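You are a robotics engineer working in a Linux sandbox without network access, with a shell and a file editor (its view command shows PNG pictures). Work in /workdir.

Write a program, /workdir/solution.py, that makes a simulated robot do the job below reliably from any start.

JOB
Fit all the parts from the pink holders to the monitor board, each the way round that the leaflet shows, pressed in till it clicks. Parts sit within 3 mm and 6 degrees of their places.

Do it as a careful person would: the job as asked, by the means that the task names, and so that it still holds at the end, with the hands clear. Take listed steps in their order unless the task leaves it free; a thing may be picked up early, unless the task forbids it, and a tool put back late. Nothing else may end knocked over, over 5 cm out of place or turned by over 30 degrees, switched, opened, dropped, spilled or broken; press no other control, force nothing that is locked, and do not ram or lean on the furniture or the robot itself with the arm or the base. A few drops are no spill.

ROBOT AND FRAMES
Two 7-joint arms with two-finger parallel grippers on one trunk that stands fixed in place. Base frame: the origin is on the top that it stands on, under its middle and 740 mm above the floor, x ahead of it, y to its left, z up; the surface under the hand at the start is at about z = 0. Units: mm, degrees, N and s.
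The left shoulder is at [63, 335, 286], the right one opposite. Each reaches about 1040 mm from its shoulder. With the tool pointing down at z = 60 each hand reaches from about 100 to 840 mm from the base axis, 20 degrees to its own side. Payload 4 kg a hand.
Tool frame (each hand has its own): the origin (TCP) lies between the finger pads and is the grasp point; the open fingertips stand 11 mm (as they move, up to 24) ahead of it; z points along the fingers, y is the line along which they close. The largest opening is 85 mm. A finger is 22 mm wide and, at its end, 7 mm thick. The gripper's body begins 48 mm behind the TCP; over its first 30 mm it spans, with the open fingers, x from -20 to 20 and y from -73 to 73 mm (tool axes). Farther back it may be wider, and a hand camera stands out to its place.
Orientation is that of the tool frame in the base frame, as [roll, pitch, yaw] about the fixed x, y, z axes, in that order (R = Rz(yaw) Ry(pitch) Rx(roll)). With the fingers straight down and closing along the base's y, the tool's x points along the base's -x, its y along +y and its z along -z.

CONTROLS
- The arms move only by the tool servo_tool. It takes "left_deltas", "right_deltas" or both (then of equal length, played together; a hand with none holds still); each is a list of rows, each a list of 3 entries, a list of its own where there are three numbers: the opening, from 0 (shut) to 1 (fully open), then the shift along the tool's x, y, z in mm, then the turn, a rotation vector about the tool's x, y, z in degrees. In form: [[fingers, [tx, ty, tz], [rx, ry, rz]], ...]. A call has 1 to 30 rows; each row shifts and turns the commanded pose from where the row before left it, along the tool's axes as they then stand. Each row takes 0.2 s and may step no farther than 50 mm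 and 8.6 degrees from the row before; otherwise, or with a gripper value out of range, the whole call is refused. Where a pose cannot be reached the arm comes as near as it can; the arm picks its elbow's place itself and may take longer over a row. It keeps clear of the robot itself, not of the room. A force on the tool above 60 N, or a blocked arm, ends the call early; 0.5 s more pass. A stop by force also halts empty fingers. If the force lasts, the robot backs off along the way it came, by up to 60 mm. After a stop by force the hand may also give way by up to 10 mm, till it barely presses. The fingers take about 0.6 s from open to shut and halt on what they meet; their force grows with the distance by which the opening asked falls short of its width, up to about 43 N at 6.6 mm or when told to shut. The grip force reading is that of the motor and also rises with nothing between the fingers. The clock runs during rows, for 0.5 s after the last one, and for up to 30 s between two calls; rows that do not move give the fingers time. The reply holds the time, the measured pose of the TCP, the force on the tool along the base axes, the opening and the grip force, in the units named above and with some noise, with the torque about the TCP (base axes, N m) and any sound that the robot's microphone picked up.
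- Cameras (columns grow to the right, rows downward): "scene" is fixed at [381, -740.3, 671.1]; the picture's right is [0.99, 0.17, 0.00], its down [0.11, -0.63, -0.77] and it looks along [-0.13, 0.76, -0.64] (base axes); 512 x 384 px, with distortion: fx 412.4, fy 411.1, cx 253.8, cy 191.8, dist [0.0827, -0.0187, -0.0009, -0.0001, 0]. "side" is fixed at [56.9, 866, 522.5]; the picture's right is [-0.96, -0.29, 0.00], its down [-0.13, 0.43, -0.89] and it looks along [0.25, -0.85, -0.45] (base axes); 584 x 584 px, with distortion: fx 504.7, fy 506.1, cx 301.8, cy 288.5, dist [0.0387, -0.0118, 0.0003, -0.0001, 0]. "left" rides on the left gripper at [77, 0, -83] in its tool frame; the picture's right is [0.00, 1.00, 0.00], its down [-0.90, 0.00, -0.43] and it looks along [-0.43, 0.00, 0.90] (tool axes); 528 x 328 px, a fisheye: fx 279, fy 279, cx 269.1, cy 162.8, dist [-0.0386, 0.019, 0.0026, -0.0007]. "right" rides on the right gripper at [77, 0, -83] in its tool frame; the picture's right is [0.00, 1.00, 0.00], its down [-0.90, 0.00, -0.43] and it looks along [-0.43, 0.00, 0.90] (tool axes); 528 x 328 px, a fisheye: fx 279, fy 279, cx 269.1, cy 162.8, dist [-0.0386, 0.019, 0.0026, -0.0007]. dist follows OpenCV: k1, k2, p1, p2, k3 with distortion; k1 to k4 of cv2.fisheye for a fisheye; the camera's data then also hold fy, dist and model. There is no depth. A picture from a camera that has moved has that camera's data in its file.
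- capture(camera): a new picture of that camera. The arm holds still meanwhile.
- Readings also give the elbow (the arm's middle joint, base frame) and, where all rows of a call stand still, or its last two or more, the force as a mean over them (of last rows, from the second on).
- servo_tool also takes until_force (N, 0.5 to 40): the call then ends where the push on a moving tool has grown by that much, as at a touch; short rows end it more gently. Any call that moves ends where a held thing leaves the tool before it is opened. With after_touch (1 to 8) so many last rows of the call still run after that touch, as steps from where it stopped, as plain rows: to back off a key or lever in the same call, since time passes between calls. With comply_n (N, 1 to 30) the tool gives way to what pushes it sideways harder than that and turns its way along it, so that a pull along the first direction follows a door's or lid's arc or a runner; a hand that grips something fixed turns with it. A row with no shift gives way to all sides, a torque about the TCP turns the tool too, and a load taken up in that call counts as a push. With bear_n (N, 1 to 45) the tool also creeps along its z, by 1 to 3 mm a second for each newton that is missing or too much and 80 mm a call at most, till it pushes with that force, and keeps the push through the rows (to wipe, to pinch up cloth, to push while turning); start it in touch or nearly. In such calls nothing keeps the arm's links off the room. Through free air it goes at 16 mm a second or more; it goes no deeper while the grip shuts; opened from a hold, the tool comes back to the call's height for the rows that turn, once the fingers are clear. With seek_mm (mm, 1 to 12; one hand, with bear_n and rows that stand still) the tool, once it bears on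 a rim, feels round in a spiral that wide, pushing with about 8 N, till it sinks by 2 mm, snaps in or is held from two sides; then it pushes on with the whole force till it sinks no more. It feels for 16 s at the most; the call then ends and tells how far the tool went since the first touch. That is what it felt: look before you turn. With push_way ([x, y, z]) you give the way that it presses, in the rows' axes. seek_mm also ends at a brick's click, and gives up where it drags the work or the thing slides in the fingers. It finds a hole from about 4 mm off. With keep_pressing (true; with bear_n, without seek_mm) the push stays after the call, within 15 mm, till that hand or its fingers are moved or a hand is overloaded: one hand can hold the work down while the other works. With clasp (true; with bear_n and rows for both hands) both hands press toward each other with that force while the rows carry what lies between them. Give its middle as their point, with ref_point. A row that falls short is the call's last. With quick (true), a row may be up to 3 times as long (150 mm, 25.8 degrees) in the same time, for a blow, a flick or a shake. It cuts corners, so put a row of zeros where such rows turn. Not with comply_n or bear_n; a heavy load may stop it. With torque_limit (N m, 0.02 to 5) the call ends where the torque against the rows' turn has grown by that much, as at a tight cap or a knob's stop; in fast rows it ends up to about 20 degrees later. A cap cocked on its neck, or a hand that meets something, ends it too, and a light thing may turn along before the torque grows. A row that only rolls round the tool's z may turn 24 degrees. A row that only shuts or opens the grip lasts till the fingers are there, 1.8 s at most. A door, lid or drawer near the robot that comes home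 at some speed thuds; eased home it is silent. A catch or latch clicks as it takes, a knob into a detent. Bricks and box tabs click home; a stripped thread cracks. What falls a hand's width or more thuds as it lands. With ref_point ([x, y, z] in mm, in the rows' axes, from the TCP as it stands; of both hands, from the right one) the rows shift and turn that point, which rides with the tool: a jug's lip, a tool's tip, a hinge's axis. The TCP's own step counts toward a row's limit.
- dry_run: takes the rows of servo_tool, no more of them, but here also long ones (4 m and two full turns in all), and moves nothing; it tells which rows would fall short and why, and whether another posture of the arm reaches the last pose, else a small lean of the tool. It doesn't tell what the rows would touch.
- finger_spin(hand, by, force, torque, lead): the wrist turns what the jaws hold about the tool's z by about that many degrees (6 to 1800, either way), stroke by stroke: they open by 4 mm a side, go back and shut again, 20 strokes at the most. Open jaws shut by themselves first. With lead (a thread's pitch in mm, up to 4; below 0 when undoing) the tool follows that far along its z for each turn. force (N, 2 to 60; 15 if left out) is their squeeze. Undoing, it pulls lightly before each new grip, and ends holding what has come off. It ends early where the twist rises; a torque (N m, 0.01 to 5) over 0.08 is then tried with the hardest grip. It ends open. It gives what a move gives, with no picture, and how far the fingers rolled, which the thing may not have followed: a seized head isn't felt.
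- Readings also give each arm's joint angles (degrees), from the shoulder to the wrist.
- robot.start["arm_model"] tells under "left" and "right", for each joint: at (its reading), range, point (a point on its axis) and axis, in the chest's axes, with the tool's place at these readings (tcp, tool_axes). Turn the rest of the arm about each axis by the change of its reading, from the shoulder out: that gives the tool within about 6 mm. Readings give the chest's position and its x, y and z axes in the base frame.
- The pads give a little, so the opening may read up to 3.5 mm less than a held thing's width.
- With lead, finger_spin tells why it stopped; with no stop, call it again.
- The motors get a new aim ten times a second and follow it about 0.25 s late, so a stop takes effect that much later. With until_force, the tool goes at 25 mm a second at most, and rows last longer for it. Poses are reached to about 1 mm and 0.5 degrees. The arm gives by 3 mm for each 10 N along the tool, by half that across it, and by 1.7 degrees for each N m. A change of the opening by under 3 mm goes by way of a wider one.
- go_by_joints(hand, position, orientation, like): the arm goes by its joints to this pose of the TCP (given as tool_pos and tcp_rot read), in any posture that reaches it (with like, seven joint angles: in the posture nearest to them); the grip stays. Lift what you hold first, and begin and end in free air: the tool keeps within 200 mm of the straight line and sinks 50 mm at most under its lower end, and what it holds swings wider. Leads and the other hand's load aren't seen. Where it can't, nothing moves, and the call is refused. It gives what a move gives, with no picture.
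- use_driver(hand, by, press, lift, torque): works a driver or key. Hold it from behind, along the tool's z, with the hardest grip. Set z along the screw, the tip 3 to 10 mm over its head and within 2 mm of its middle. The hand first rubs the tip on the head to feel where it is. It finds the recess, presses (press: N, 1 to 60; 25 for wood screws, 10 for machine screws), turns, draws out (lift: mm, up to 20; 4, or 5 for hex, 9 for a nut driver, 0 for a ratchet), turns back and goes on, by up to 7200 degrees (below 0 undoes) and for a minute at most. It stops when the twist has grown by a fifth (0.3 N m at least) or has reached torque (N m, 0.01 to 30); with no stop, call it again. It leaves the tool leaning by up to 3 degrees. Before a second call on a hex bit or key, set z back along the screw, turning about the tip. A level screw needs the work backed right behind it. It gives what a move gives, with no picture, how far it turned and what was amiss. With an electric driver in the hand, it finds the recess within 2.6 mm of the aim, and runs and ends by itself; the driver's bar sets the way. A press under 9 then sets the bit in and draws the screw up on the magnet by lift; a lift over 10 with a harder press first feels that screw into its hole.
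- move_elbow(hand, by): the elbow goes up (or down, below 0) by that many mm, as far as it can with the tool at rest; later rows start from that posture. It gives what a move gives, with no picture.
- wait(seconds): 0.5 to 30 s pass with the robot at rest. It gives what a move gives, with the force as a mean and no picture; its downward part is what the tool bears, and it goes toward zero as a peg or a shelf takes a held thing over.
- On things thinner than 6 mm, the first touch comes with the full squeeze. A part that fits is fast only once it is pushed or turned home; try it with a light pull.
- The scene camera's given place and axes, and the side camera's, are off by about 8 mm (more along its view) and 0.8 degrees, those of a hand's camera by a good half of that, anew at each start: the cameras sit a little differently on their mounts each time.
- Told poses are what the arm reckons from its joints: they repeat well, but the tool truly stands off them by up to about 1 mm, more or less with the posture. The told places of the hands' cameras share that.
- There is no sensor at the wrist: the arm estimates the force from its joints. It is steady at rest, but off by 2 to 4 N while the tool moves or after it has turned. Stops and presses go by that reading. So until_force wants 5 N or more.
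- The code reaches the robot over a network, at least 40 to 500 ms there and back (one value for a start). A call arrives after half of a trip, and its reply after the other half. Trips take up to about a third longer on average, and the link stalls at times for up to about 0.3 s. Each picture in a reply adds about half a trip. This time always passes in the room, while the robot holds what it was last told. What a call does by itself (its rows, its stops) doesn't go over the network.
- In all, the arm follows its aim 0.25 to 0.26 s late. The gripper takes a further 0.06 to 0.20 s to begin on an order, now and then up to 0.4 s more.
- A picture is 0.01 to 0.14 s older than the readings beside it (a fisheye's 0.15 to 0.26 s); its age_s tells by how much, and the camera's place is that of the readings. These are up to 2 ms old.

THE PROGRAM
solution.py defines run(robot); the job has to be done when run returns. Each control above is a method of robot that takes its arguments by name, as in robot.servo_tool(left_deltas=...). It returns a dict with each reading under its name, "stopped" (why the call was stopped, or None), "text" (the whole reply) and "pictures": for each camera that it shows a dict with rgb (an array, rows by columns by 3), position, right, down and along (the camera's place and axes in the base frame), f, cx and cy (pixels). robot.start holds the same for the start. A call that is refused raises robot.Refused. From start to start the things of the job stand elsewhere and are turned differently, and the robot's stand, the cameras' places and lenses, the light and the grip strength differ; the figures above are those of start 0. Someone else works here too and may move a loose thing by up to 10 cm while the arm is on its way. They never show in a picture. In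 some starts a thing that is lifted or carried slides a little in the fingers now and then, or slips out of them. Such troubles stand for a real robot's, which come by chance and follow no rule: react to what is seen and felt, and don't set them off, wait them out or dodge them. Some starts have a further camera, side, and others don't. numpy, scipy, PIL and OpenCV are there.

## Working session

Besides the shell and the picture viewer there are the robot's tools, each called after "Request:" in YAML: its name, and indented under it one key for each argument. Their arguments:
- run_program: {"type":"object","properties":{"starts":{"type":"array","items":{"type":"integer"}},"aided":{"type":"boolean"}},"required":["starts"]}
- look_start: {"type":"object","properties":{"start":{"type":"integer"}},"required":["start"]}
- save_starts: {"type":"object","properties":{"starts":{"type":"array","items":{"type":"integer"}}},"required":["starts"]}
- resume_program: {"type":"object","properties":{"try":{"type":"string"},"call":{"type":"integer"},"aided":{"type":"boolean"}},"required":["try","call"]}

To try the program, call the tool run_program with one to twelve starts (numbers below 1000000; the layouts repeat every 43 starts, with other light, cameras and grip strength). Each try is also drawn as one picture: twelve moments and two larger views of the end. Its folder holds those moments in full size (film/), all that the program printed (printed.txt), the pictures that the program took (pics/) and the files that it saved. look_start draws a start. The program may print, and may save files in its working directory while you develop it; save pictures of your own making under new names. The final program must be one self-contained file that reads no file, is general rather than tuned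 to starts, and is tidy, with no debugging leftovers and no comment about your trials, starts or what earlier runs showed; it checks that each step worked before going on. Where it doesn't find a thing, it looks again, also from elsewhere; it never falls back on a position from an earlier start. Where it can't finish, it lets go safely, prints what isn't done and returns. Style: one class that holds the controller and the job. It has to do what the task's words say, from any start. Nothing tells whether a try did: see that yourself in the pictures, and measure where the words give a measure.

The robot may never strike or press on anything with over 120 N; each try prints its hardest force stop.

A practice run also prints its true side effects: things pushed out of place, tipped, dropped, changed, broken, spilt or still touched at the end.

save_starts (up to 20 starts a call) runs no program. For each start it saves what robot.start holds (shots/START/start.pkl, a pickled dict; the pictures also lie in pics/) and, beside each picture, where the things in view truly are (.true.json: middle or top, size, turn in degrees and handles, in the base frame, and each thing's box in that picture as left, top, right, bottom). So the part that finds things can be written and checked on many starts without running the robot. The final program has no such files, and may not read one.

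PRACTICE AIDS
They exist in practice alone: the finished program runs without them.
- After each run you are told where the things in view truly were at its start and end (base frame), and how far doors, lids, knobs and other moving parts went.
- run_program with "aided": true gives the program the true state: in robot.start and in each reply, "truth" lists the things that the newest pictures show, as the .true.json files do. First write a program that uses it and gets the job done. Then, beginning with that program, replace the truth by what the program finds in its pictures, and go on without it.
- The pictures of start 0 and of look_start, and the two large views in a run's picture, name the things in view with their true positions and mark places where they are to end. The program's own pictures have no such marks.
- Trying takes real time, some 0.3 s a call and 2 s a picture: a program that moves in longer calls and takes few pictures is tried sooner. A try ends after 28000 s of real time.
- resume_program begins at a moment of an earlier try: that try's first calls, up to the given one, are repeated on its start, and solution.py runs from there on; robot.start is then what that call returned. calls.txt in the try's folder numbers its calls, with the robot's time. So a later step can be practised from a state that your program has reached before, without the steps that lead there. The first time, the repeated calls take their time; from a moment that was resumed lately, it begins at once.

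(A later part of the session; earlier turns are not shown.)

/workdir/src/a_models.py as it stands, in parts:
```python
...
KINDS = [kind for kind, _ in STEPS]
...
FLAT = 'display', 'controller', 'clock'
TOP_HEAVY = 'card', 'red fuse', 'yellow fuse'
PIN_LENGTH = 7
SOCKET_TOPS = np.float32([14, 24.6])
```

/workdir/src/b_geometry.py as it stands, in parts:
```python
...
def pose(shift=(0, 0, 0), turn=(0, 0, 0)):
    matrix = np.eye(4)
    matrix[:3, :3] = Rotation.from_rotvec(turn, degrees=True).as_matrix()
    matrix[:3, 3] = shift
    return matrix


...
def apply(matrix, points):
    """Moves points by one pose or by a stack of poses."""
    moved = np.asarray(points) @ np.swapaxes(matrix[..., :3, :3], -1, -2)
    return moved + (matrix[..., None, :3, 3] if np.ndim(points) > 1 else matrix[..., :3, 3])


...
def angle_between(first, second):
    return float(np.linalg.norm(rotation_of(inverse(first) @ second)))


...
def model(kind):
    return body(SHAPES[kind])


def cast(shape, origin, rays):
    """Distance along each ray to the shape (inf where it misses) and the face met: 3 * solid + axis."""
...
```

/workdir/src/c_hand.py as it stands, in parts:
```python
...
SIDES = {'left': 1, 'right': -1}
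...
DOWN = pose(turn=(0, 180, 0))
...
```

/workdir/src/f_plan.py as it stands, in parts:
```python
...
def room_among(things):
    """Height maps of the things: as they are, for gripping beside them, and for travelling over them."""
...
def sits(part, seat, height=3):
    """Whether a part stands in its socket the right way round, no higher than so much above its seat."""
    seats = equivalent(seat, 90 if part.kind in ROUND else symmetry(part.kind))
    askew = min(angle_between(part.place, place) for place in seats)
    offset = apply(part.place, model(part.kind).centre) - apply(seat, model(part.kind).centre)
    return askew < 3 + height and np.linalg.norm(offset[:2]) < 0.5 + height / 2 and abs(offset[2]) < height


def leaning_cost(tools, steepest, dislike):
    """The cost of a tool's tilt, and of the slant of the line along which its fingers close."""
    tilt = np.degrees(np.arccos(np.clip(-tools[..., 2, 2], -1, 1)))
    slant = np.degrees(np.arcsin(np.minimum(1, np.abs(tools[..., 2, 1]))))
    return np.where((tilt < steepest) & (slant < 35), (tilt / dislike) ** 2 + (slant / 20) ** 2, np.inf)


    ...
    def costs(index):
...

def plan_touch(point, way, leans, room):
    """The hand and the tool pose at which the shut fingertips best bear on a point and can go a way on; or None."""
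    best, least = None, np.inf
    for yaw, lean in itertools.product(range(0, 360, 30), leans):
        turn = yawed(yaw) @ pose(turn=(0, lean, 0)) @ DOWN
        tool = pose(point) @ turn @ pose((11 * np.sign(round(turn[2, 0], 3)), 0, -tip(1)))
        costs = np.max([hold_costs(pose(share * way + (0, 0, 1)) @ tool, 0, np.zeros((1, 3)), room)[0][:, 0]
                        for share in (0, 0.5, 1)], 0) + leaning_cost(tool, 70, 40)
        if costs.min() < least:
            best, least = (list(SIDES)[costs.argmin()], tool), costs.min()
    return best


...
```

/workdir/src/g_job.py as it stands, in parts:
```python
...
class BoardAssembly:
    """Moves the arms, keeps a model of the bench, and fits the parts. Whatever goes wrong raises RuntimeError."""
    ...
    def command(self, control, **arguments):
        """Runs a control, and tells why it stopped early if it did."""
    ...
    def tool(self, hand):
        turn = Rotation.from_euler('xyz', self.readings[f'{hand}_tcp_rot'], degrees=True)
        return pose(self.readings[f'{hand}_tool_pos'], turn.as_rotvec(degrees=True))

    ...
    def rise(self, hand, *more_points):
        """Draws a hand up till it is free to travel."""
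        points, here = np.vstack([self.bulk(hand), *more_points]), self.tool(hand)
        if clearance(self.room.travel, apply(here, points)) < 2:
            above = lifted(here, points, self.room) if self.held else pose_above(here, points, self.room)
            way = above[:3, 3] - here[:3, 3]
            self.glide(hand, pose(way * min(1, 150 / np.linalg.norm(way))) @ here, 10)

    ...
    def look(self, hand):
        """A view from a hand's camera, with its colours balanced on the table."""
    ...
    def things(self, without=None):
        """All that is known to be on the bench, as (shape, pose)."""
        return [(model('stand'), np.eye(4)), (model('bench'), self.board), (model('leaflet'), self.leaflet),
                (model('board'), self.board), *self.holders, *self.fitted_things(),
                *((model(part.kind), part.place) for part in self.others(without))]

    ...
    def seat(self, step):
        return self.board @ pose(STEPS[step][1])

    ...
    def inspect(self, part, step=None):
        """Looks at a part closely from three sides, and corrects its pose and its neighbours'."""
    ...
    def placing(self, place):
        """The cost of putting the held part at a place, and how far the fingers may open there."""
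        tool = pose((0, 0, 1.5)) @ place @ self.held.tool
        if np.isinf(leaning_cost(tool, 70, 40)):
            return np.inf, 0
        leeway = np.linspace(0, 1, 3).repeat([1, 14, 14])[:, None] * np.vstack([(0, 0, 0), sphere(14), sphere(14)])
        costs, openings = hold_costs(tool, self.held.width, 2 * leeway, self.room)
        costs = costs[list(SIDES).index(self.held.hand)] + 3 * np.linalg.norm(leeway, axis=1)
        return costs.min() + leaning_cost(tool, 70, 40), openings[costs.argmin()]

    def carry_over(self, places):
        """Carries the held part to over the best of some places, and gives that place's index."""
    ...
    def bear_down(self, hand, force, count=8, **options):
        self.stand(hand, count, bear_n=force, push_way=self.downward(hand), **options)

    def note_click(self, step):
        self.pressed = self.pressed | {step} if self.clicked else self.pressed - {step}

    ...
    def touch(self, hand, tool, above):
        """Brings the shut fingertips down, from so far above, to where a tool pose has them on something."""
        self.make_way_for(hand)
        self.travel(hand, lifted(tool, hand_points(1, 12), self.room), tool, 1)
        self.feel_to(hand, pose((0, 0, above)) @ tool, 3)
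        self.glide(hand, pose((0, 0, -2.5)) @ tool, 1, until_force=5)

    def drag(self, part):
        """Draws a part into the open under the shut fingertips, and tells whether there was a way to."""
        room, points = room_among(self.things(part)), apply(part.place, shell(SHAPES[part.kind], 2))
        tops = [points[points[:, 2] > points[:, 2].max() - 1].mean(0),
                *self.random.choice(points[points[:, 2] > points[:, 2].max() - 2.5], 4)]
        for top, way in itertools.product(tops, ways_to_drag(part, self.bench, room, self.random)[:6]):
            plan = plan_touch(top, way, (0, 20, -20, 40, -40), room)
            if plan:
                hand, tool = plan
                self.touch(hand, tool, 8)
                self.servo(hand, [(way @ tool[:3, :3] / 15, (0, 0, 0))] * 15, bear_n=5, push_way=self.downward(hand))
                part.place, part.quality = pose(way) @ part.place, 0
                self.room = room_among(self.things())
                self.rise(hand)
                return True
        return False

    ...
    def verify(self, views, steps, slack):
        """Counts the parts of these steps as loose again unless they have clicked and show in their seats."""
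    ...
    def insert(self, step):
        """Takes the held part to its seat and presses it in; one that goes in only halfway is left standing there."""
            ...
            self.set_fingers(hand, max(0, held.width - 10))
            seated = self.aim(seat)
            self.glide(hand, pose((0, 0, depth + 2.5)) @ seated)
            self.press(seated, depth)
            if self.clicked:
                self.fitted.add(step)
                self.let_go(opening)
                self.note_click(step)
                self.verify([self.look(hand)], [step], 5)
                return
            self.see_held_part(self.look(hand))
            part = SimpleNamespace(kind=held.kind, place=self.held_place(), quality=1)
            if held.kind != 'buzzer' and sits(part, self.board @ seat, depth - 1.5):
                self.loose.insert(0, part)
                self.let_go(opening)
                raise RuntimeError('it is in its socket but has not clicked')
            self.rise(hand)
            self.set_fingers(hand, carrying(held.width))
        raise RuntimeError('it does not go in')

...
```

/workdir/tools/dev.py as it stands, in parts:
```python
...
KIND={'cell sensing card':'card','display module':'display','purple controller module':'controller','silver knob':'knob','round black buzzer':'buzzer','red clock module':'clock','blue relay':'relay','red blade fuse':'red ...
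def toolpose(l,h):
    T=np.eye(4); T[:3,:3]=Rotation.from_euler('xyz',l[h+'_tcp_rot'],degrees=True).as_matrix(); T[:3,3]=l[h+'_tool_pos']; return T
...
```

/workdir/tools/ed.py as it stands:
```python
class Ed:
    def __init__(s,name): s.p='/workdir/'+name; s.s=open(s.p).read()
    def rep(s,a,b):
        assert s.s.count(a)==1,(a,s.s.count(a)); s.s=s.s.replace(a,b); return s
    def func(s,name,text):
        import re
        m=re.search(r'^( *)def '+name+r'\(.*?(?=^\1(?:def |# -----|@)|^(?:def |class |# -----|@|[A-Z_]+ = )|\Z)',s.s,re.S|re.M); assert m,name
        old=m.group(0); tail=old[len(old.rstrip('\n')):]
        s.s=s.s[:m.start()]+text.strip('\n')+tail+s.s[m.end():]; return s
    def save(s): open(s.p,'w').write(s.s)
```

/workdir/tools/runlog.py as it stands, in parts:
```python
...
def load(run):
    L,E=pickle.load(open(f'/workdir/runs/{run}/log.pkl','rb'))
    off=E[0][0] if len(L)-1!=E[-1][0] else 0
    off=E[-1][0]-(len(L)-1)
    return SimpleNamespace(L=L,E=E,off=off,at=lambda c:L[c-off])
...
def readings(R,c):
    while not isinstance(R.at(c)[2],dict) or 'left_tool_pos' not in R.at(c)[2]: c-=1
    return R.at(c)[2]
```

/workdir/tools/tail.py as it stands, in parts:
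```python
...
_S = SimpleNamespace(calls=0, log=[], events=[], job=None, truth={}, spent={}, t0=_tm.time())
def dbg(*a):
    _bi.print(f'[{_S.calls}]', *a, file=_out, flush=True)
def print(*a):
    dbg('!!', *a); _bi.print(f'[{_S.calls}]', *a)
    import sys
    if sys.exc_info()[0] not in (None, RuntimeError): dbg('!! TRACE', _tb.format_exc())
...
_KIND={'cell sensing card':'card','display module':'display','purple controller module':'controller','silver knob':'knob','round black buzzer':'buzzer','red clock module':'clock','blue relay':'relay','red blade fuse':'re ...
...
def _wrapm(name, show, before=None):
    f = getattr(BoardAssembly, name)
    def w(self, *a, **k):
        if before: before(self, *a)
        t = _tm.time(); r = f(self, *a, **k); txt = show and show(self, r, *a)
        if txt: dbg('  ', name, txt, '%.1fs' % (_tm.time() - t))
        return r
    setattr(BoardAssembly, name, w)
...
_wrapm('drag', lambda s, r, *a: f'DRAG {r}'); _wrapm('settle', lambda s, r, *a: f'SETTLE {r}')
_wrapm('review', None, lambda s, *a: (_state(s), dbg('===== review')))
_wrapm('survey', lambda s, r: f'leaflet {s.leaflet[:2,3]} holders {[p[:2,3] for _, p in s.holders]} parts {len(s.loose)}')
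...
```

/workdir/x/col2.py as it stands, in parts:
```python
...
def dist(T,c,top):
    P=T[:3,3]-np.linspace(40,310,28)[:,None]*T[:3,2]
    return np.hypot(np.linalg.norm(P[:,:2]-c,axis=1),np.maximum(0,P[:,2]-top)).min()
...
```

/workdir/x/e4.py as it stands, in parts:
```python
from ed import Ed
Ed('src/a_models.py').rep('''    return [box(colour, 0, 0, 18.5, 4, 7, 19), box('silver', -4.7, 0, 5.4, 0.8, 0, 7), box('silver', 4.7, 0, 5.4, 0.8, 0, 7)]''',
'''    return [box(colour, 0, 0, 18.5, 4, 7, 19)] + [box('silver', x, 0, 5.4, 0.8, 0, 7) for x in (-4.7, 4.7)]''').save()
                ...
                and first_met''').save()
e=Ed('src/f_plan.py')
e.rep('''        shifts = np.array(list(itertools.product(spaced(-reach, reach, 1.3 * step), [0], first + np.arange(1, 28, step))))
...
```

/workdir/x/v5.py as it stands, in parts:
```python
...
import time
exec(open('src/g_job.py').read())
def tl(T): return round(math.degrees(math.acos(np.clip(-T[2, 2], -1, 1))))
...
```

```bash
cd /workdir && awk '/^\[634\] =====/,/^\[675\]/' runs/029_start110/out.txt | cut -c1-230
```

```text
[634] ===== 12 orange plug real 1180 s
[635]     servo r  t 1289.6 [300.9, 104.5, 100.9] F [-0.5, -1.6, -3.2] op 85.0 0.0 [-0.56, -1.63, -3.24]   
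[636]     go_by r  t 1290.7 [322.4, 104.1, 122.4] F [-2.1, -0.5, -2.2] op 85.0 0.1   [ 52  38 -10  89   8  53 -66]
[639]     go_by r  t 1293.5 [201.7, 159.2, 121.9] F [0.9, -1.7, -3.1] op 85.0 0.1   [ 66  38 -12  89   9  54 -52]
[642]     go_by r  t 1296.7 [240.1, 9.4, 121.9] F [-0.4, 1.3, -3.9] op 85.0 0.1   [ 51  26 -15 114  10  41 -73]
[644]    refit_board [352.4  58.4  -0.8] [-0.44, -0.08, 1.45] 0.3s
[644]    track orange plug q 0.00 e 0.40 [301.4 104.9  23.1] yaw -87.5 tilt 1 | err [ 62.4 -18.1  17.1] yaw -30.0 tilt 90 moved [ 0.2  0.2 -5.7] [-1.2 -0.1  1. ] 0.2s
[644]    fit_part orange plug q 1.23 e 0.64 [237.9 124.2   6.2] yaw -29.8 tilt 88 | err [-1.1  1.2  0.2] yaw -30.0 tilt 90 0.6s
[644]    spot_part orange plug q 1.23 e 0.64 [237.9 124.2   6.2] yaw -29.8 tilt 88 | err [-1.1  1.2  0.2] yaw -30.0 tilt 90 1.1s
[644]    choose_grip direct True left cost 3.9 w 13 lean -30.0 tilts 58 30 open 27.0 tip [-0.  -4.6 13.3] to [301.2 105.1  17.6] 0.3s
[645]     go_by r  t 1302.6 [418.0, -350.4, 260.2] F [1.4, 0.9, -3.1] op 85.0 0.1   [ 36   9  35 109   7  62 -95]
[646]     go_by r  t 1304.8 [179.4, -600.0, 319.8] F [3.6, 1.7, -2.3] op 85.0 0.1   [   5   -7   65  107    7   76 -122]
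[647]     servo l  t 1306.9 [179.6, 600.2, 320.3] F [-0.9, -0.5, -1.1] op 26.9 0.1 [-0.95, -0.51, -0.93]   
[648]     go_by l  t 1311.4 [226.5, 104.4, 88.8] F [2.6, -0.7, -2.6] op 26.9 0.1   [  87   52    2  105   28   76 -166]
[650]    track orange plug q 1.20 e 0.54 [237.2 124.8   6.2] yaw 150.2 tilt 88 | err [-1.8  1.8  0.2] yaw -30.0 tilt 90 moved [ 0.9 -0.  -0.1] [ 0. -0.  0.] 0.1s
[651]     servo l {'until_force': 7} t 1315.0 [225.7, 105.4, 53.9] F [0.2, -1.0, 1.5] op 26.9 0.0   
[652]     servo l {'until_force': 7} t 1317.0 [226.4, 105.8, 23.9] F [0.5, -0.4, 1.4] op 26.9 0.0   
[653]     servo l  t 1318.7 [226.4, 105.7, 24.0] F [0.5, -0.2, 1.6] op 13.3 11.2 [0.55, -0.22, 1.52]   
[654]     servo l  t 1321.3 [226.0, 105.8, 91.5] F [0.2, 0.1, -0.3] op 13.3 11.6 [0.25, 0.22, -0.04]   
[655]     go_by l  t 1325.7 [238.2, 126.0, 114.7] F [0.4, -0.9, -2.0] op 13.3 11.5   [ 64  41  11 103   2  75 -86]
[656]     go_by l  t 1329.8 [318.1, 105.4, 100.5] F [1.7, -0.1, -1.1] op 13.3 11.8   [ 28  40  -1 101 -15  67 -21]
[658]    track orange plug q 0.73 e 0.46 [299.5 104.9  78.2] yaw 91.4 tilt 10 | err [-2.5 -0.1  0.2] yaw -88.0 tilt 3 moved [-0.2  1.7  0.3] [-9.4  0.4 -0.3] 0.1s
[658]    refit_board [351.4  56.2   0.7] [0.74, 0.11, 0.96] 0.1s
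[659]     servo l {'until_force': 7} t 1333.7 [322.2, 104.3, 60.3] F [0.7, 1.6, -0.2] op 13.3 11.4   
[660]     servo l  t 1335.8 [322.4, 103.9, 60.4] F [0.7, 0.8, 0.0] op 13.3 21.9 [0.63, 1.1, -0.03]   
[662]    track orange plug q 0.23 e 0.42 [300.1 103.5  41. ] yaw 91.0 tilt 0 | err [-2.9 -0.5  0. ] yaw -89.0 tilt 7 moved [ 0.2  0.3 -0.3] [0.1 0.1 0. ] 0.1s
[662]    refit_board [350.4  55.8   0.2] [-0.04, -0.49, 0.79] 0.1s
[663]     servo l  t 1338.3 [322.0, 103.5, 57.0] F [0.6, 1.2, -0.8] op 13.3 21.9 [0.75, 0.96, -0.91]   
[663]    seated [322.  103.4  48.1] off [-0.   0.1  8.9] [ 0.1  0.2 -0.3]
[664]     servo l {'until_force': 6} t 1340.5 [322.7, 103.5, 53.5] F [0.3, 0.0, 0.4] op 13.3 21.5  row 8 (left hand): the force on the tool changed by as much as was asked; the c 
[665]     servo l {'bear_n': 9, 'push_way': [0.64, 0.01, 0.77]} t 1342.6 [322.5, 103.1, 52.4] F [1.1, 1.0, 8.1] op 13.3 21.6 [1.15, 0.95, 7.89]   
[666]     servo l {'bear_n': 14, 'push_way': [0.64, 0.01, 0.77]} t 1344.8 [322.5, 103.1, 48.6] F [-0.9, 1.2, 11.3] op 13.3 21.1 [0.5, 1.19, 11.69] HEARD snap  
[667]     servo l {'bear_n': 11, 'push_way': [0.64, 0.01, 0.77]} t 1347.0 [322.5, 103.1, 48.4] F [-0.9, 1.2, 11.1] op 13.3 22.1 [-0.82, 1.18, 11.03]   
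[667]    press True off [ 0.5 -0.3  0.3] 17.1s
[668]     servo l  t 1349.2 [322.6, 103.1, 48.4] F [-0.4, 0.1, 1.1] op 27.3 0.1 [-0.47, 0.31, 1.31]   
[669]     servo l  t 1351.3 [321.7, 102.8, 89.8] F [-0.9, 0.9, 0.3] op 27.3 0.0 [-0.68, 0.92, 0.43]   
[671]    refit_board [348.7  55.2  -0.6] [0.69, 0.07, 0.67] 0.1s
[671]    track orange plug q 0.80 e 0.58 [298.9 103.1  28.5] yaw -88.8 tilt 1 | err [-4.1 -0.9 -0.5] yaw -89.0 tilt 8 moved [-0.4  0.7 -0.4] [-0.5  0.7  0.6] 0.0s
[671] ===== 13 green plug real 1250 s
[672]     servo l  t 1354.9 [321.3, 103.1, 92.9] F [-0.1, 0.5, 0.5] op 27.3 0.1 [-0.11, 0.52, 0.64]   
[673]     servo l  t 1357.1 [321.2, 103.1, 92.8] F [-0.2, 0.5, 0.5] op 84.7 0.1 [-0.14, 0.55, 0.44]   
[674]     go_by l  t 1359.9 [225.7, -28.3, 97.6] F [-2.4, 0.0, 0.8] op 84.7 0.2   [ 54  30 -15 113  12  39  16]
[677]     go_by l  t 1364.7 [174.2, 85.2, 97.7] F [-4.2, 0.0, 2.3] op 84.7 0.1   [ 46  20 -23 135  16  28  71]
[680]     go_by l  t 1368.0 [161.5, -89.9, 97.5] F [-6.4, 0.2, 3.1] op 84.7 0.1   [ 66  33 -15 106  12  42  96]
[682]    fit_part green plug q 1.28 e 0.74 [165.3 -29.2  11.3] yaw -107.3 tilt 0 | err [-1.7 -0.2 -0.7] yaw -107.0 tilt 0 0.5s
[682]    choose_grip direct True right cost 0.8 w 12 lean 0.0 tilts 0 0 open 27.0 tip [0.  0.  9.3] to [297.7 143.   17.6] 0.2s
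[683]     go_by l  t 1372.9 [443.9, 303.1, 260.2] F [-3.6, 0.5, 2.3] op 84.7 0.1   [ 38  12  28 105   9  62 123]
[684]     go_by l  t 1375.6 [179.7, 599.5, 319.6] F [-1.7, 0.2, 1.9] op 84.7 0.0   [  9  -9  68 107   8  76 146]
[685]     servo r  t 1377.5 [179.5, -600.0, 319.8] F [2.4, 1.2, -1.5] op 26.9 0.0 [2.38, 1.28, -1.55]   
[686]     go_by r  t 1382.5 [336.7, -150.8, 164.8] F [0.6, -2.4, -1.5] op 26.9 0.0   [ 42  14   1 121  12  45 -39]
[687]     go_by r  t 1384.6 [165.3, -29.7, 90.6] F [0.7, -1.0, -1.5] op 26.9 0.1   [ 57  24 -18 127  15  30 -13]
[689]    track green plug q 1.19 e 0.67 [166.6 -28.3  11.3] yaw -107.3 tilt 0 | err [-0.4  0.7 -0.7] yaw -107.0 tilt 0 moved [-1.3  1.   0. ] [-0. -0.  0.] 0.1s
[690]     servo r {'until_force': 7} t 1387.8 [166.2, -28.1, 63.8] F [0.2, 1.9, 0.0] op 26.9 0.2   
[691]     servo r {'until_force': 7} t 1390.0 [166.9, -27.5, 33.7] F [0.4, -0.2, 1.9] op 26.9 0.0   
[692]     servo r  t 1392.2 [166.9, -27.4, 33.8] F [0.4, -0.4, 1.9] op 12.2 12.4 [0.49, -0.23, 1.93]   
[693]     servo r  t 1394.7 [166.8, -28.0, 101.1] F [-0.5, -2.1, -1.1] op 12.2 11.6 [-0.65, -2.19, -1.21]   
[694]     go_by r  t 1397.4 [298.0, 144.4, 100.7] F [-2.0, -0.9, 0.1] op 12.2 12.6   [ 56  43 -12  85  10  54  20]
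[696]    track green plug q 0.65 e 0.68 [297.9 143.8  78.1] yaw -89.5 tilt 1 | err [-0.1  1.8  1.1] yaw -89.0 tilt 1 moved [-0.5  0.2 -0.3] [-0.  -0.6 -0.3] 0.2s
[696]    refit_board [352.2  57.2  -0.8] [-0.16, 0.03, 1.34] 0.1s
[697]     servo r {'until_force': 7} t 1401.1 [300.3, 143.9, 63.4] F [1.3, -0.6, 1.1] op 12.2 11.9   
[698]     servo r  t 1402.9 [300.3, 143.9, 63.3] F [1.2, -0.5, 0.8] op 12.2 21.7 [1.27, -0.53, 0.91]   
[700]    track green plug q 0.53 e 0.69 [300.7 144.4  40.7] yaw -88.7 tilt 2 | err [-0.3  2.4  1.7] yaw -88.0 tilt 2 moved [-0.5  0.2  0.3] [-0.1  1.2 -0. ] 0.1s
[700]    refit_board [352.2  57.1  -0.3] [-0.1, -0.13, 1.32] 0.1s
[701]     servo r  t 1405.4 [300.1, 144.7, 60.9] F [1.7, -1.6, 0.1] op 12.2 22.0 [1.43, -1.68, 0.58]   
[701]    seated [299.8 144.5  51. ] off [0.3 0.2 9.9] [-0.4 -0.   0. ]
[702]     servo r {'until_force': 6} t 1407.2 [300.1, 145.6, 58.6] F [0.5, 0.0, 0.6] op 12.2 21.7  row 7 (right hand): the force on the tool changed by as much as was asked; the  
[703]     servo r {'bear_n': 9, 'push_way': [0.02, -0.0, 1.0]} t 1409.4 [300.1, 145.5, 57.6] F [-0.8, -0.7, 9.0] op 12.2 22.0 [-0.66, -0.48, 7.93]   
[704]     servo r {'bear_n': 11, 'push_way': [0.01, -0.0, 1.0], 'seek_mm': 3} t 1420.9 [299.6, 146.1, 54.0] F [1.6, 2.0, 0.1] op 12.2 21.3 [0.66, 1.36, 7.87] [-0.4, 0.4, -3.6] HEARD snap row 3 (right hand): it sank and bears again
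[705]     servo r {'bear_n': 11, 'push_way': [0.02, -0.02, 1.0]} t 1423.1 [299.6, 146.4, 52.6] F [0.0, -1.6, 11.8] op 12.2 21.2 [0.26, -1.09, 10.1]   
[705]    press True off [-0.2  1.9  1.6] 34.4s
[706]     servo r  t 1425.2 [299.5, 146.3, 52.6] F [1.2, 2.0, 0.8] op 27.6 0.1 [1.19, 1.99, 0.85]   
[707]     servo r  t 1427.2 [299.2, 146.1, 86.0] F [-0.3, 0.7, -0.6] op 27.6 0.0 [-0.35, 0.96, -0.82]   
[709]    refit_board [352.3  57.4  -0.6] [-0.03, -0.15, 1.41] 0.1s
[709]    track green plug q 0.80 e 0.72 [300.4 145.1  29.1] yaw -88.9 tilt 2 | err [-0.6  1.1  0.1] yaw -89.0 tilt 1 moved [-0.6  0.3  0.3] [ 0.7 -1.9 -0.3] 0.1s
[709] ===== review
[710]     servo r  t 1429.8 [299.1, 146.0, 91.4] F [0.1, 2.2, -1.0] op 27.6 0.2 [-0.16, 2.09, -1.02]   
[711]     servo r  t 1432.2 [299.1, 146.0, 91.3] F [0.2, 2.3, -1.1] op 85.0 0.0 [0.12, 2.21, -1.04]   
[712]     go_by r  t 1440.3 [352.8, 35.3, 139.6] F [-2.1, 2.3, 0.0] op 85.0 0.1   [  69   33   27   97  -18   54 -125]
[715]     go_by r  t 1445.8 [371.7, 53.0, 101.6] F [-0.3, -0.1, 0.6] op 85.0 0.1   [ 39  42 -10  87  -2  57 -56]
[718]     go_by r  t 1458.2 [375.9, 65.6, 110.0] F [3.3, 3.8, -1.3] op 85.0 0.0   [ 40  51 -11  69  -1  78 151]
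[721]     go_by r  t 1475.6 [352.2, 90.7, 91.9] F [1.1, 0.9, 0.2] op 85.0 0.1   [  63   56    3   63   10   84 -154]
[723]    refit_board [352.4  57.6   0.3] [0.19, -0.03, 1.4] 0.4s
[723]    track card q 0.66 e 0.53 [358.3  53.9  36.8] yaw -89.0 tilt 2 | err [0.3 0.9 0.8] yaw -89.0 tilt 1 moved [-0.1 -0.2  0.9] [-1.7 -0.4 -0.4] 0.2s
[723]    track card q 0.67 e 0.52 [330.4  53.2  35.3] yaw -88.0 tilt 1 | err [ 0.4  1.2 -0.7] yaw -89.0 tilt 0 moved [-0.  -0.1 -0.5] [ 1.4 -0.1  0.6] 0.2s
[723]    track card q 0.66 e 0.48 [302.1  52.4  36. ] yaw -88.3 tilt 2 | err [ 0.1  0.4 -0. ] yaw -89.0 tilt 0 moved [ 0.1 -0.5  0.1] [-1.5  0.2  0.3] 0.2s
[723]    track display q 0.97 e 0.61 [394.5 118.1  28.5] yaw -88.6 tilt 2 | err [-0.5  1.1  0.5] yaw -89.0 tilt 0 moved [ 0.6 -0.4  1.6] [-1.5  0.2  0. ] 0.3s
[723]    track controller q 0.94 e 0.44 [346.5 128.9  28.7] yaw -87.3 tilt 4 | err [-0.5  0.9  1.7] yaw -89.0 tilt 0 moved [ 0.2 -0.4  2.3] [-3.4  2.2  1.3] 0.2s
[723]    track clock q 1.18 e 0.64 [396.5 -31.3  27.4] yaw -89.4 tilt 1 | err [0.5 1.7 1.4] yaw -89.0 tilt 1 moved [-0.1 -0.1  1.7] [ 0.4  0.4 -0.8] 0.2s
[723]    track buzzer q 1.03 e 0.61 [397.6  12.3  28.3] yaw -88.6 tilt 1 | err [ 0.6  1.3 -0.7] yaw 91.0 tilt 0 moved [0.4 0.1 0.3] [ 1.1  0.  -0. ] 0.1s
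[723]    track knob q 0.77 e 0.50 [396.4  52.4  34.3] yaw -88.6 tilt 0 | err [0.4 0.4 0.3] yaw 169.0 tilt 0 moved [ 0.3 -0.1  0.7] [-0.4 -0.1  0. ] 0.1s
[723]    track relay q 1.01 e 0.54 [353.9   3.4  34.2] yaw -87.9 tilt 2 | err [0.9 0.4 0.2] yaw -88.0 tilt 0 moved [-0.3  0.2  0.3] [ 2.1 -0.1  0.7] 0.2s
[723]    track relay q 1.11 e 0.62 [311.6   1.9  33.9] yaw -89.6 tilt 1 | err [-0.4 -0.1 -0.1] yaw -89.0 tilt 2 moved [ 0.2 -0.1 -0. ] [-0.8  1.  -1. ] 0.1s
[723]    track red fuse q 0.55 e 0.48 [354.8 -35.5  28. ] yaw -87.2 tilt 1 | err [ 0.8  1.5 -1. ] yaw -89.0 tilt 0 moved [0.1 0.2 0.9] [-0.2 -1.   1.4] 0.1s
[723]    track yellow fuse q 0.56 e 0.45 [312.  -36.9  27.2] yaw -89.2 tilt 1 | err [-0.   0.1 -0.8] yaw 91.0 tilt 1 moved [ 0.5 -0.7  0.1] [ 0.7 -0.9 -0.6] 0.1s
[723]    track orange plug q 0.64 e 0.53 [301.9 104.8  29.3] yaw -89.8 tilt 4 | err [-0.1  0.8  0.3] yaw -89.0 tilt 6 moved [-0.4  0.7  0.5] [-3.8  1.5 -1.2] 0.1s
[723]    track green plug q 0.51 e 0.46 [298.8 144.8  29.3] yaw -88.2 tilt 5 | err [-2.2  0.8  0.3] yaw -89.0 tilt 1 moved [-0.1 -1.4  0.5] [-5.3  1.3  0.4] 0.1s
[724]     go_by r  t 1481.4 [489.8, -122.2, 264.3] F [0.5, 3.7, -0.4] op 85.0 0.0   [  51   38   22   68   10   91 -140]
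[725]     go_by r  t 1484.2 [179.8, -600.1, 320.1] F [2.2, 2.3, 0.9] op 85.0 0.1   [   5   -7   65  107    7   76 -121]
[725] !! All parts are fitted.
[725] real 1362 s {'go_by_joints': [179, 336.7], 'wait': [151, 82.9], 'capture': [151, 163.1], 'servo_tool': [244, 414.4]}
```

```bash
cd /workdir && cat > x/creep.py <<'E'
from runlog import *
import sys
for run,kind,c0 in (('029_start110','orange plug',660),('029_start100','relay',439),('029_start107','controller',266),('029_start104','relay',469),('029_start51','orange plug',777),('029_start102','red fuse',477)):
    R=load(run); out=[]; cen=None
    for c in range(c0,R.off+len(R.L)):
        n,k,r=R.at(c)
        if n!='capture': continue
        ts=[t for t in r.get('truth') or [] if KIND.get(t['name'])==kind]
        if cen is None:
            T=toolpose(readings(R,c),k['camera']); cen=min(ts,key=lambda t:math.dist(t['centre'],T[:3,3]))['centre']
        ts=[t for t in ts if math.dist(t['centre'][:2],cen[:2])<8]
        if ts: out.append((round(readings(R,c)['t']),ts[0]['tilt'],ts[0]['centre'][2]))
    print(run,kind,[o for i,o in enumerate(out) if i==0 or i==len(out)-1 or o[1:]!=out[i-1][1:]])
E
tools/py x/creep.py; cat tools/build.py
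```

```text
029_start110 orange plug [(1337, 7, 41.0), (1352, 8, 29.0), (1404, 7, 29.0), (1428, 6, 29.0), (1477, 6, 29.0)]
029_start100 relay [(928, 1, 44.0), (950, 5, 34.0), (1076, 4, 34.0), (1195, 2, 34.0), (1237, 1, 34.0), (1516, 1, 34.0)]
029_start107 controller [(621, 1, 39.0), (641, 4, 27.0), (806, 3, 27.0), (1086, 2, 27.0), (1574, 1, 27.0), (1747, 1, 27.0)]
029_start104 relay [(1036, 3, 45.0), (1067, 3, 34.0), (1417, 3, 34.0)]
029_start51 orange plug [(1663, 1, 41.0), (1685, 3, 29.0), (1901, 3, 29.0)]
029_start102 red fuse [(982, 3, 38.0), (999, 3, 29.0), (1693, 3, 29.0)]
import sys,glob
s=''.join(open(f).read() for f in sorted(glob.glob('/workdir/src/[a-z]_*.py')))
if sys.argv[1]=='dev':
    s+=open('/workdir/tools/tail.py').read()
    o=dict(a.split('=') for a in sys.argv[2:])
    s+=f"RESUME={tuple([o['resume'].split(':')[0],int(o['resume'].split(':')[1])]) if 'resume' in o else None}\nSTOP={o.get('stop')}\nFIRST=[{o.get('first','')}]\n"
    if 'extra' in o: s+=open(o['extra']).read()
open('/workdir/solution.py','w').write(s); compile(s,'s','exec'); print(len(s.splitlines()),'lines')
```

```bash
cd /workdir && cat > x/ex_press.py <<'E'
def _run(self):
    def show(tag, hand, kind):
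        self.look(hand); dbg('TRUE', tag, [(t['centre'], t['tilt'], t['yaw']) for t in _S.truth if _KIND.get(t['name']) == kind])
    step = 12; kind = KINDS[step]
    self.command('wait', seconds=0.5)
    show('before', 'left', kind)
    top = apply(self.seat(step), (0, 0, 100 - cast(model(kind), (0, 0, 100), DOWN[None, :3, 2])[0][0]))
    self.fitted.discard(step); room = room_among(self.things()); self.fitted.add(step)
    hand, seated = plan_touch(top, np.zeros(3), (0,), room)
    self.touch(hand, seated, 12); show('touch', hand, kind)
    for force in (6, 10, 16, 22):
        self.bear_down(hand, force); dbg('height', self.tool(hand)[2, 3] - seated[2, 3]); show(force, hand, kind)
    self.rise(hand); show('after', hand, kind)
BoardAssembly.run = _run
E
python3 tools/build.py dev resume=029_start110:671 extra=x/ex_press.py; head -5 runs/029_start110/calls.txt; grep -n "^67[01]" runs/029_start110/calls.txt | cut -c1-200
```

```text
2095 lines
1 1.9 s go_by_joints
2 5.6 s go_by_joints
3 10.3 s go_by_joints
4 11.4 s wait
5 11.4 s capture
670:670 1352.4 s wait
671:671 1352.5 s capture
```

Request:
resume_program:
  try: "029_start110"
  call: 671
  aided: true

```text
start 110: the program crashed; ended at 1352 s after 0 calls; force stops 0; side effects: none; picture: runs/030_start110/film.png
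truly, at the start (base frame, mm): cell sensing card middle [312.0, 330.0, 26.0], turned -90.0 degrees; cell sensing card middle [343.0, -229.0, 26.0], turned 93.0 degrees; cell sensing card middle [281.0, -231.0, 26.0], turned -87.0 degrees; purple controller module middle [470.0, 363.0, 12.0], turned 6.0 degrees; display module middle [196.0, 379.0, 10.0], turned -146.0 degrees; red clock module middle [119.0, 17.0, 8.0], turned 106.0 degrees; round black buzzer middle [374.0, 406.0, 11.0], turned 173.0 degrees; silver knob middle [180.0, 113.0, 9.0], turned 124.0 degrees; blue relay middle [134.0, 204.0, 17.0], turned 25.0 degrees; blue relay middle [306.0, -151.0, 13.0], turned 91.0 degrees; red blade fuse middle [322.0, 198.0, 2.0], turned -163.0 degrees; yellow blade fuse middle [252.0, -178.0, 7.0], turned 8.0 degrees; green terminal plug middle [167.0, -29.0, 12.0], turned -107.0 degrees; orange terminal plug middle [236.0, 130.0, 12.0], turned -3.0 degrees; monitor main board middle [355.0, 55.0, 19.0], turned -90.0 degrees; pink parts holder middle [343.0, 290.0, 8.0], turned -90.0 degrees
truly, at the end (base frame, mm): cell sensing card middle [330.0, 52.0, 36.0], turned -89.0 degrees; cell sensing card middle [358.0, 53.0, 36.0], turned -89.0 degrees; cell sensing card middle [302.0, 52.0, 36.0], turned -89.0 degrees; purple controller module middle [347.0, 128.0, 27.0], turned -89.0 degrees; display module middle [395.0, 117.0, 28.0], turned -89.0 degrees; red clock module middle [396.0, -33.0, 26.0], turned -89.0 degrees; round black buzzer middle [397.0, 11.0, 29.0], turned 91.0 degrees; silver knob middle [396.0, 52.0, 34.0], turned 169.0 degrees; blue relay middle [312.0, 2.0, 34.0], turned -89.0 degrees; blue relay middle [353.0, 3.0, 34.0], turned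 -88.0 degrees; red blade fuse middle [354.0, -37.0, 29.0], turned -89.0 degrees; yellow blade fuse middle [312.0, -37.0, 28.0], turned 91.0 degrees; green terminal plug middle [167.0, -29.0, 12.0], turned -107.0 degrees; orange terminal plug middle [303.0, 104.0, 29.0], turned -89.0 degrees; monitor main board middle [352.0, 57.0, 19.0], turned -89.0 degrees; pink parts holder middle [343.0, 290.0, 8.0], turned -89.0 degrees
Traceback (most recent call last):
  File "solution.py", line 2065, in run
    proxy.start = dict(robot.start, pictures=_pk.load(open(f'/workdir/shots/{int(RESUME[0].split("start")[1])}/start.pkl', 'rb'))['pictures'])
                                                      ~~~~^^^^^^^^^^^^^^^^^^^^^^^^^^^^^^^^^^^^^^^^^^^^^^^^^^^^^^^^^^^^^^^^^^^^^^
FileNotFoundError: [Errno 2] No such file or directory: '/workdir/shots/110/start.pkl'
```

Request:
save_starts:
  starts: [110]

```text
shots/110: start.pkl, pics/000_scene.true.json, pics/000_right.true.json, pics/000_left.true.json, pics/000_side.true.json
```

```bash
cd /workdir && ls shots/110 && tail -18 solution.py | head -8
```

```text
pics
start.pkl
        _state(job); dbg('real %.0f s' % (_tm.time() - _S.t0), _S.spent); _pk.dump((_S.log, _S.events), open('log.pkl', 'wb'))
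RESUME=('029_start110', 671)
STOP=None
FIRST=[]
def _run(self):
    def show(tag, hand, kind):
        self.look(hand); dbg('TRUE', tag, [(t['centre'], t['tilt'], t['yaw']) for t in _S.truth if _KIND.get(t['name']) == kind])
    step = 12; kind = KINDS[step]
```

Request:
resume_program:
  try: "029_start110"
  call: 671
  aided: true

```text
start 110: the program ran to its end; ended at 1385 s after 26 calls; force stops 0; side effects: none; picture: runs/032_start110/film.png
truly, at the start (base frame, mm): cell sensing card middle [312.0, 330.0, 26.0], turned -90.0 degrees; cell sensing card middle [343.0, -229.0, 26.0], turned 93.0 degrees; cell sensing card middle [281.0, -231.0, 26.0], turned -87.0 degrees; purple controller module middle [470.0, 363.0, 12.0], turned 6.0 degrees; display module middle [196.0, 379.0, 10.0], turned -146.0 degrees; red clock module middle [119.0, 17.0, 8.0], turned 106.0 degrees; round black buzzer middle [374.0, 406.0, 11.0], turned 173.0 degrees; silver knob middle [180.0, 113.0, 9.0], turned 124.0 degrees; blue relay middle [134.0, 204.0, 17.0], turned 25.0 degrees; blue relay middle [306.0, -151.0, 13.0], turned 91.0 degrees; red blade fuse middle [322.0, 198.0, 2.0], turned -163.0 degrees; yellow blade fuse middle [252.0, -178.0, 7.0], turned 8.0 degrees; green terminal plug middle [167.0, -29.0, 12.0], turned -107.0 degrees; orange terminal plug middle [236.0, 130.0, 12.0], turned -3.0 degrees; monitor main board middle [355.0, 55.0, 19.0], turned -90.0 degrees; pink parts holder middle [343.0, 290.0, 8.0], turned -90.0 degrees
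truly, at the end (base frame, mm): cell sensing card middle [330.0, 52.0, 36.0], turned -89.0 degrees; cell sensing card middle [358.0, 53.0, 36.0], turned -89.0 degrees; cell sensing card middle [303.0, 52.0, 36.0], turned -89.0 degrees; purple controller module middle [347.0, 128.0, 27.0], turned -89.0 degrees; display module middle [395.0, 117.0, 28.0], turned -89.0 degrees; red clock module middle [396.0, -33.0, 26.0], turned -89.0 degrees; round black buzzer middle [397.0, 11.0, 29.0], turned 91.0 degrees; silver knob middle [397.0, 52.0, 34.0], turned 169.0 degrees; blue relay middle [312.0, 1.0, 34.0], turned -89.0 degrees; blue relay middle [353.0, 3.0, 34.0], turned -88.0 degrees; red blade fuse middle [354.0, -37.0, 29.0], turned -89.0 degrees; yellow blade fuse middle [312.0, -37.0, 28.0], turned 91.0 degrees; green terminal plug middle [167.0, -29.0, 12.0], turned -107.0 degrees; orange terminal plug middle [302.0, 104.0, 28.0], turned -89.0 degrees; monitor main board middle [352.0, 57.0, 19.0], turned -89.0 degrees; pink parts holder middle [343.0, 290.0, 8.0], turned -89.0 degrees
```

```bash
cd /workdir; ls runs | tail -4; cut -c1-220 runs/032_start110/out.txt
```

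```text
029_start110
029_start51
030_start110
032_start110
[674] TRUE before [([303.0, 104.0, 29.0], 8, -89.0)]
[675]     servo l  t 1356.9 [321.6, 103.3, 92.6] F [-0.6, 0.6, 0.3] op 27.3 0.0 [-0.62, 0.31, 0.18]   
[676]     servo l  t 1358.8 [321.5, 103.3, 92.5] F [-0.5, 0.3, 0.3] op 0.0 16.1 [-0.48, 0.35, 0.27]   
[677]     go_by l  t 1361.8 [298.0, 102.1, 106.3] F [-0.6, -0.4, 0.0] op 0.0 16.1   [ 30  23 -17 124  12  34 -26]
[678]     go_by l  t 1362.7 [298.1, 102.6, 91.4] F [-0.9, -0.1, 1.4] op 0.0 16.3   [ 31  25 -16 125  13  31 -27]
[679]     servo l {'until_force': 7} t 1364.3 [298.2, 102.4, 75.9] F [0.5, 0.5, -0.4] op 0.0 16.9   
[680]     servo l {'until_force': 5} t 1367.9 [297.8, 103.1, 65.3] F [-0.5, -0.2, 0.7] op 0.0 16.3  row 15 (left hand): the force on the tool changed by as much as was asked; the  
[682] TRUE touch [([302.0, 104.0, 29.0], 6, -89.0)]
[683]     servo l {'bear_n': 6, 'push_way': [-0.0, 0.0, 1.0]} t 1371.2 [297.5, 103.0, 64.9] F [-2.8, -0.1, 8.2] op 0.0 11.7 [-1.63, -0.04, 5.93]   
[683] height 0.7356101096494001
[685] TRUE 6 [([302.0, 104.0, 29.0], 4, -89.0)]
[686]     servo l {'bear_n': 10, 'push_way': [-0.0, -0.0, 1.0]} t 1374.5 [296.9, 103.0, 64.3] F [-3.9, -0.4, 10.6] op 0.0 12.0 [-3.35, -0.13, 9.52]   
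[686] height 0.13561010964939157
[688] TRUE 10 [([302.0, 104.0, 29.0], 2, -89.0)]
[689]     servo l {'bear_n': 16, 'push_way': [0.01, -0.0, 1.0]} t 1377.9 [296.6, 102.9, 63.8] F [-6.6, 0.1, 16.8] op 0.0 12.2 [-5.81, 0.47, 15.62]   
[689] height -0.3643898903506084
[691] TRUE 16 [([302.0, 104.0, 28.0], 1, -89.0)]
[692]     servo l {'bear_n': 22, 'push_way': [0.01, -0.0, 1.0]} t 1381.3 [296.6, 102.7, 63.5] F [-7.3, 2.0, 22.1] op 0.0 11.9 [-7.12, 1.9, 21.55]   
[692] height -0.6643898903506056
[694] TRUE 22 [([302.0, 103.0, 28.0], 2, -89.0)]
[695]     servo l  t 1384.0 [298.2, 102.9, 83.7] F [0.2, -0.5, -0.2] op 0.0 16.4 [-0.06, -0.37, 0.01]   
[697] TRUE after [([302.0, 104.0, 28.0], 0, -89.0)]
[697] real 56 s {'wait': [8, 15.2], 'capture': [7, 7.5], 'servo_tool': [9, 28.3], 'go_by_joints': [2, 2.5]}
```

```bash
cd /workdir && mv runs/030_start110 runs/032_start110 /tmp/ 2>/dev/null; tools/py x/tilts.py 026 | cut -c1-200
```

```text
card 143 final [19 82 35  6  1] aim [16 70 49  8]
      4 2 26_4 210 0.0 8 14 False True
      3 3 29_100 121 0.0 8 14 False False
      3 2 28_43 156 0.0 8 11 True True
      3 2 27_32 158 0.0 8 11 True True
      3 1 29_108 88 0.0 8 14 False False
      3 1 28_83 156 0.0 8 14 False False
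      3 1 28_62 157 -7.5 8 11 True True
display 48 final [16 27  3  1  1] aim [23 24  1]
      4 2 26_6 196 -7.5 80 18 False True
      3 1 26_4 245 0.0 36 11 True True
controller 48 final [ 4 23 13  5  3] aim [ 5 24  7  4  4  0  3  1]
      4 4 26_20 231 22.5 52 11 True True
      4 3 28_39 383 15.0 52 11 True True
      4 1 29_107 266 0.0 52 11 True True
      3 3 28_43 226 0.0 52 11 True True
      3 2 28_62 230 7.5 52 11 True True
      3 1 28_83 250 0.0 52 11 True True
      3 1 27_28 235 7.5 52 11 True True
      3 1 26_18 226 -15.0 52 11 True True
clock 47 final [19 11  8  7  1  1] aim [13 12 11 10  1]
      5 3 28_51 393 15.0 34 11 True True
      4 3 26_40 270 -7.5 38 11 True True
      3 4 28_39 465 7.5 34 14 False False
      3 3 27_15 268 30.0 34 11 True True
      3 3 26_20 268 7.5 34 14 False True
      3 3 26_2 268 15.0 34 11 True True
      3 2 29_106 268 15.0 34 11 True True
      3 2 29_100 260 0.0 34 11 True True
      3 1 29_102 263 15.0 34 11 True True
buzzer 48 final [ 9 28  6  5] aim [ 0  3 11 22 11  1]
      3 5 27_10 314 0.0 22 9 False False
      3 4 28_39 534 0.0 22 11 True True
      3 4 28_37 312 0.0 22 9 False False
      3 4 26_20 345 0.0 22 9 False False
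      3 4 26_2 315 0.0 22 14 False False
knob 48 final [48] aim [ 4 30 12  2]
relay 96 final [13 37 29  9  3  4  1] aim [ 9 30 46  8  2  0  0  1]
      6 3 26_8 577 0.0 15 11 True True
      5 3 28_83 521 0.0 15 11 True True
      5 3 28_69 517 7.5 15 11 True True
      5 1 29_100 439 0.0 15 11 True True
      5 1 26_40 425 0.0 15 22 False True
      4 2 28_73 444 0.0 15 11 True True
      4 2 26_18 384 0.0 15 14 False True
      4 2 26_1 383 0.0 15 18 False True
      3 4 28_73 411 0.0 15 11 True True
      3 4 28_43 371 0.0 15 11 True True
      3 3 29_104 469 0.0 15 11 True True
      3 3 27_24 419 0.0 15 11 True True
      3 3 27_17 449 -30.0 15 14 False True
      3 2 29_107 509 0.0 15 11 True True
      3 2 28_55 418 0.0 15 11 True True
      3 2 27_32 478 0.0 15 11 True True
      3 1 26_31 429 -15.0 15 11 True True
red fuse 46 final [ 6 38  1  1] aim [ 4 13 11 15  1  2]
      3 3 29_102 477 -30.0 18 11 True True
yellow fuse 46 final [ 6 34  6] aim [ 4  9 14 11  4  3  0  1]
orange plug 45 final [ 6 29  5  3  0  1  0  0  1] aim [16 18  8  2  0  0  0  1]
      8 7 29_110 660 -30.0 13 14 False False
      5 1 26_8 835 -30.0 12 18 False False
      3 3 29_105 562 0.0 12 14 False True
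      3 2 26_20 655 0.0 13 14 False True
      3 1 29_51 777 0.0 12 11 True True
green plug 46 final [ 9 24  8  3  2] aim [ 9 25 11  0  0  1]
      4 5 27_36 636 -37.5 23 11 True True
      4 1 27_13 665 0.0 12 11 True True
      3 1 28_62 684 0.0 12 11 True True
      3 1 28_43 630 0.0 12 11 True True
      3 0 28_41 769 0.0 23 11 True True
```

```bash
cd /workdir && python3 - <<'E'
import sys; sys.path.insert(0,'tools')
from ed import Ed
Ed('src/a_models.py').rep('''PIN_LENGTH = 7
''','''APT_TO_LEAN = *FLAT, 'relay', 'orange plug', 'green plug'
PIN_LENGTH = 7
''').save()
Ed('src/f_plan.py').rep('''def plan_touch(point, way, leans, room):
    """The hand and the tool pose at which the shut fingertips best bear on a point and can go a way on; or None."""
''','''def plan_touch(point, way, leans, room, tools):
    """The hand and the tool pose at which the shut fingertips best bear on a point and can go a way on; or None.

    The tools are the poses that the hands start from.
    """
''').rep('''+ leaning_cost(tool, 70, 40)
        if costs.min() < least:''','''+ leaning_cost(tool, 70, 40)
        costs += [math.dist(start[:3, 3], point) / 1000 + angle_between(start, tool) / 500 for start in tools]
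        if costs.min() < least:''').save()
Ed('src/g_job.py').rep('plan_touch(top, way, (0, 20, -20, 40, -40), room)','plan_touch(top, way, (0, 20, -20, 40, -40), room, [self.tool(hand) for hand in SIDES])').func('settle','''
    def press_home(self, step, room, forces):
        """Presses with the shut fingertips on the part in a step's socket, which also sets it upright."""
        top = apply(self.seat(step), (0, 0, 100 - cast(model(KINDS[step]), (0, 0, 100), DOWN[None, :3, 2])[0][0]))
        plan = plan_touch(top, np.zeros(3), (0,), room, [self.tool(hand) for hand in SIDES])
        if not plan:
            return False
        (hand, seated), self.clicked = plan, step in self.pressed
        self.touch(hand, seated, 12)
        for force in forces:
            self.bear_down(hand, force)
            height = self.tool(hand)[2, 3] - seated[2, 3]
            if height < (1.5 if self.clicked else -1.5):
                break
        self.rise(hand)
        self.note_click(step)
        if height < -4:
            self.doubtful = True
            raise RuntimeError('its socket is empty')
        return True

    def settle(self, part, step):
        """Presses ever harder on a part that stands in its socket, and tells whether it then sits well."""
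        if self.press_home(step, room_among(self.things(part)), (10, 16, 22, 28)):
            self.inspect(part, step)
        return step in self.pressed and sits(part, self.seat(step))
''').rep('''                self.verify([self.look(hand)], [step], 5)
''','''                self.verify([self.look(hand)], [step], 5)
                if step in self.fitted and held.kind in APT_TO_LEAN:
                    self.press_home(step, self.room, (13,))
''').save()
t=open('tools/tail.py').read()
if 'PRESS_HOME' not in t:
    t=t.replace("_wrapm('review'","_wrapm('press_home', lambda s, r, step, *a: f'PRESS_HOME {r} {KINDS[step]}')\n_wrapm('review'",1); open('tools/tail.py','w').write(t)
E
awk 'length>120' src/*.py; cat > x/v7.py <<'E'
from runlog import *
import time
exec(open('src/g_job.py').read())
for run in ('029_start110','029_start109','029_start106'):
    R=load(run); S=SimpleNamespace(**R.E[-1][1])
    job=BoardAssembly.__new__(BoardAssembly); job.__dict__.update(S.__dict__); job.loose=[]
    for step in range(14):
        if KINDS[step] not in APT_TO_LEAN: continue
        job.fitted=set(range(step+1)); room=room_among(job.things()); t=time.time()
        top = apply(job.seat(step), (0, 0, 100 - cast(model(KINDS[step]), (0, 0, 100), DOWN[None, :3, 2])[0][0]))
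        p=plan_touch(top,np.zeros(3),(0,),room,[pose(top+(0,0,60))@DOWN,pose((180,-600,320))@DOWN])
        print(run,KINDS[step],p and (p[0],round(math.degrees(math.atan2(-p[1][1,0],-p[1][0,0])))),'%.1fs'%(time.time()-t))
E
tools/py x/v7.py
```

```text
029_start110 display ('left', 0) 0.2s
029_start110 controller ('left', 60) 0.2s
029_start110 clock ('left', 0) 0.2s
029_start110 relay None 0.0s
029_start110 relay None 0.0s
029_start110 orange plug ('left', 30) 0.1s
029_start110 green plug ('left', 90) 0.0s
029_start109 display ('left', 0) 0.2s
029_start109 controller ('left', 60) 0.2s
029_start109 clock ('left', 0) 0.2s
029_start109 relay None 0.0s
029_start109 relay None 0.0s
029_start109 orange plug ('left', 30) 0.1s
029_start109 green plug ('right', -90) 0.0s
029_start106 display ('left', 0) 0.2s
029_start106 controller ('left', 60) 0.2s
029_start106 clock ('left', 0) 0.2s
029_start106 relay None 0.0s
029_start106 relay None 0.0s
029_start106 orange plug ('left', 30) 0.1s
029_start106 green plug ('left', 90) 0.0s
```

```bash
cd /workdir && sed -i 's/share \* way + (0, 0, 1))/share * way + (0, 0, 1.5))/' src/f_plan.py && tools/py x/v7.py | head -7 && python3 tools/build.py dev && awk 'length>120' src/*.py
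```

```text
029_start110 display ('left', 0) 0.2s
029_start110 controller ('left', 60) 0.2s
029_start110 clock ('left', 0) 0.2s
029_start110 relay ('left', 0) 0.2s
029_start110 relay ('left', 0) 0.2s
029_start110 orange plug ('left', 0) 0.2s
029_start110 green plug ('left', 0) 0.2s
2095 lines
```

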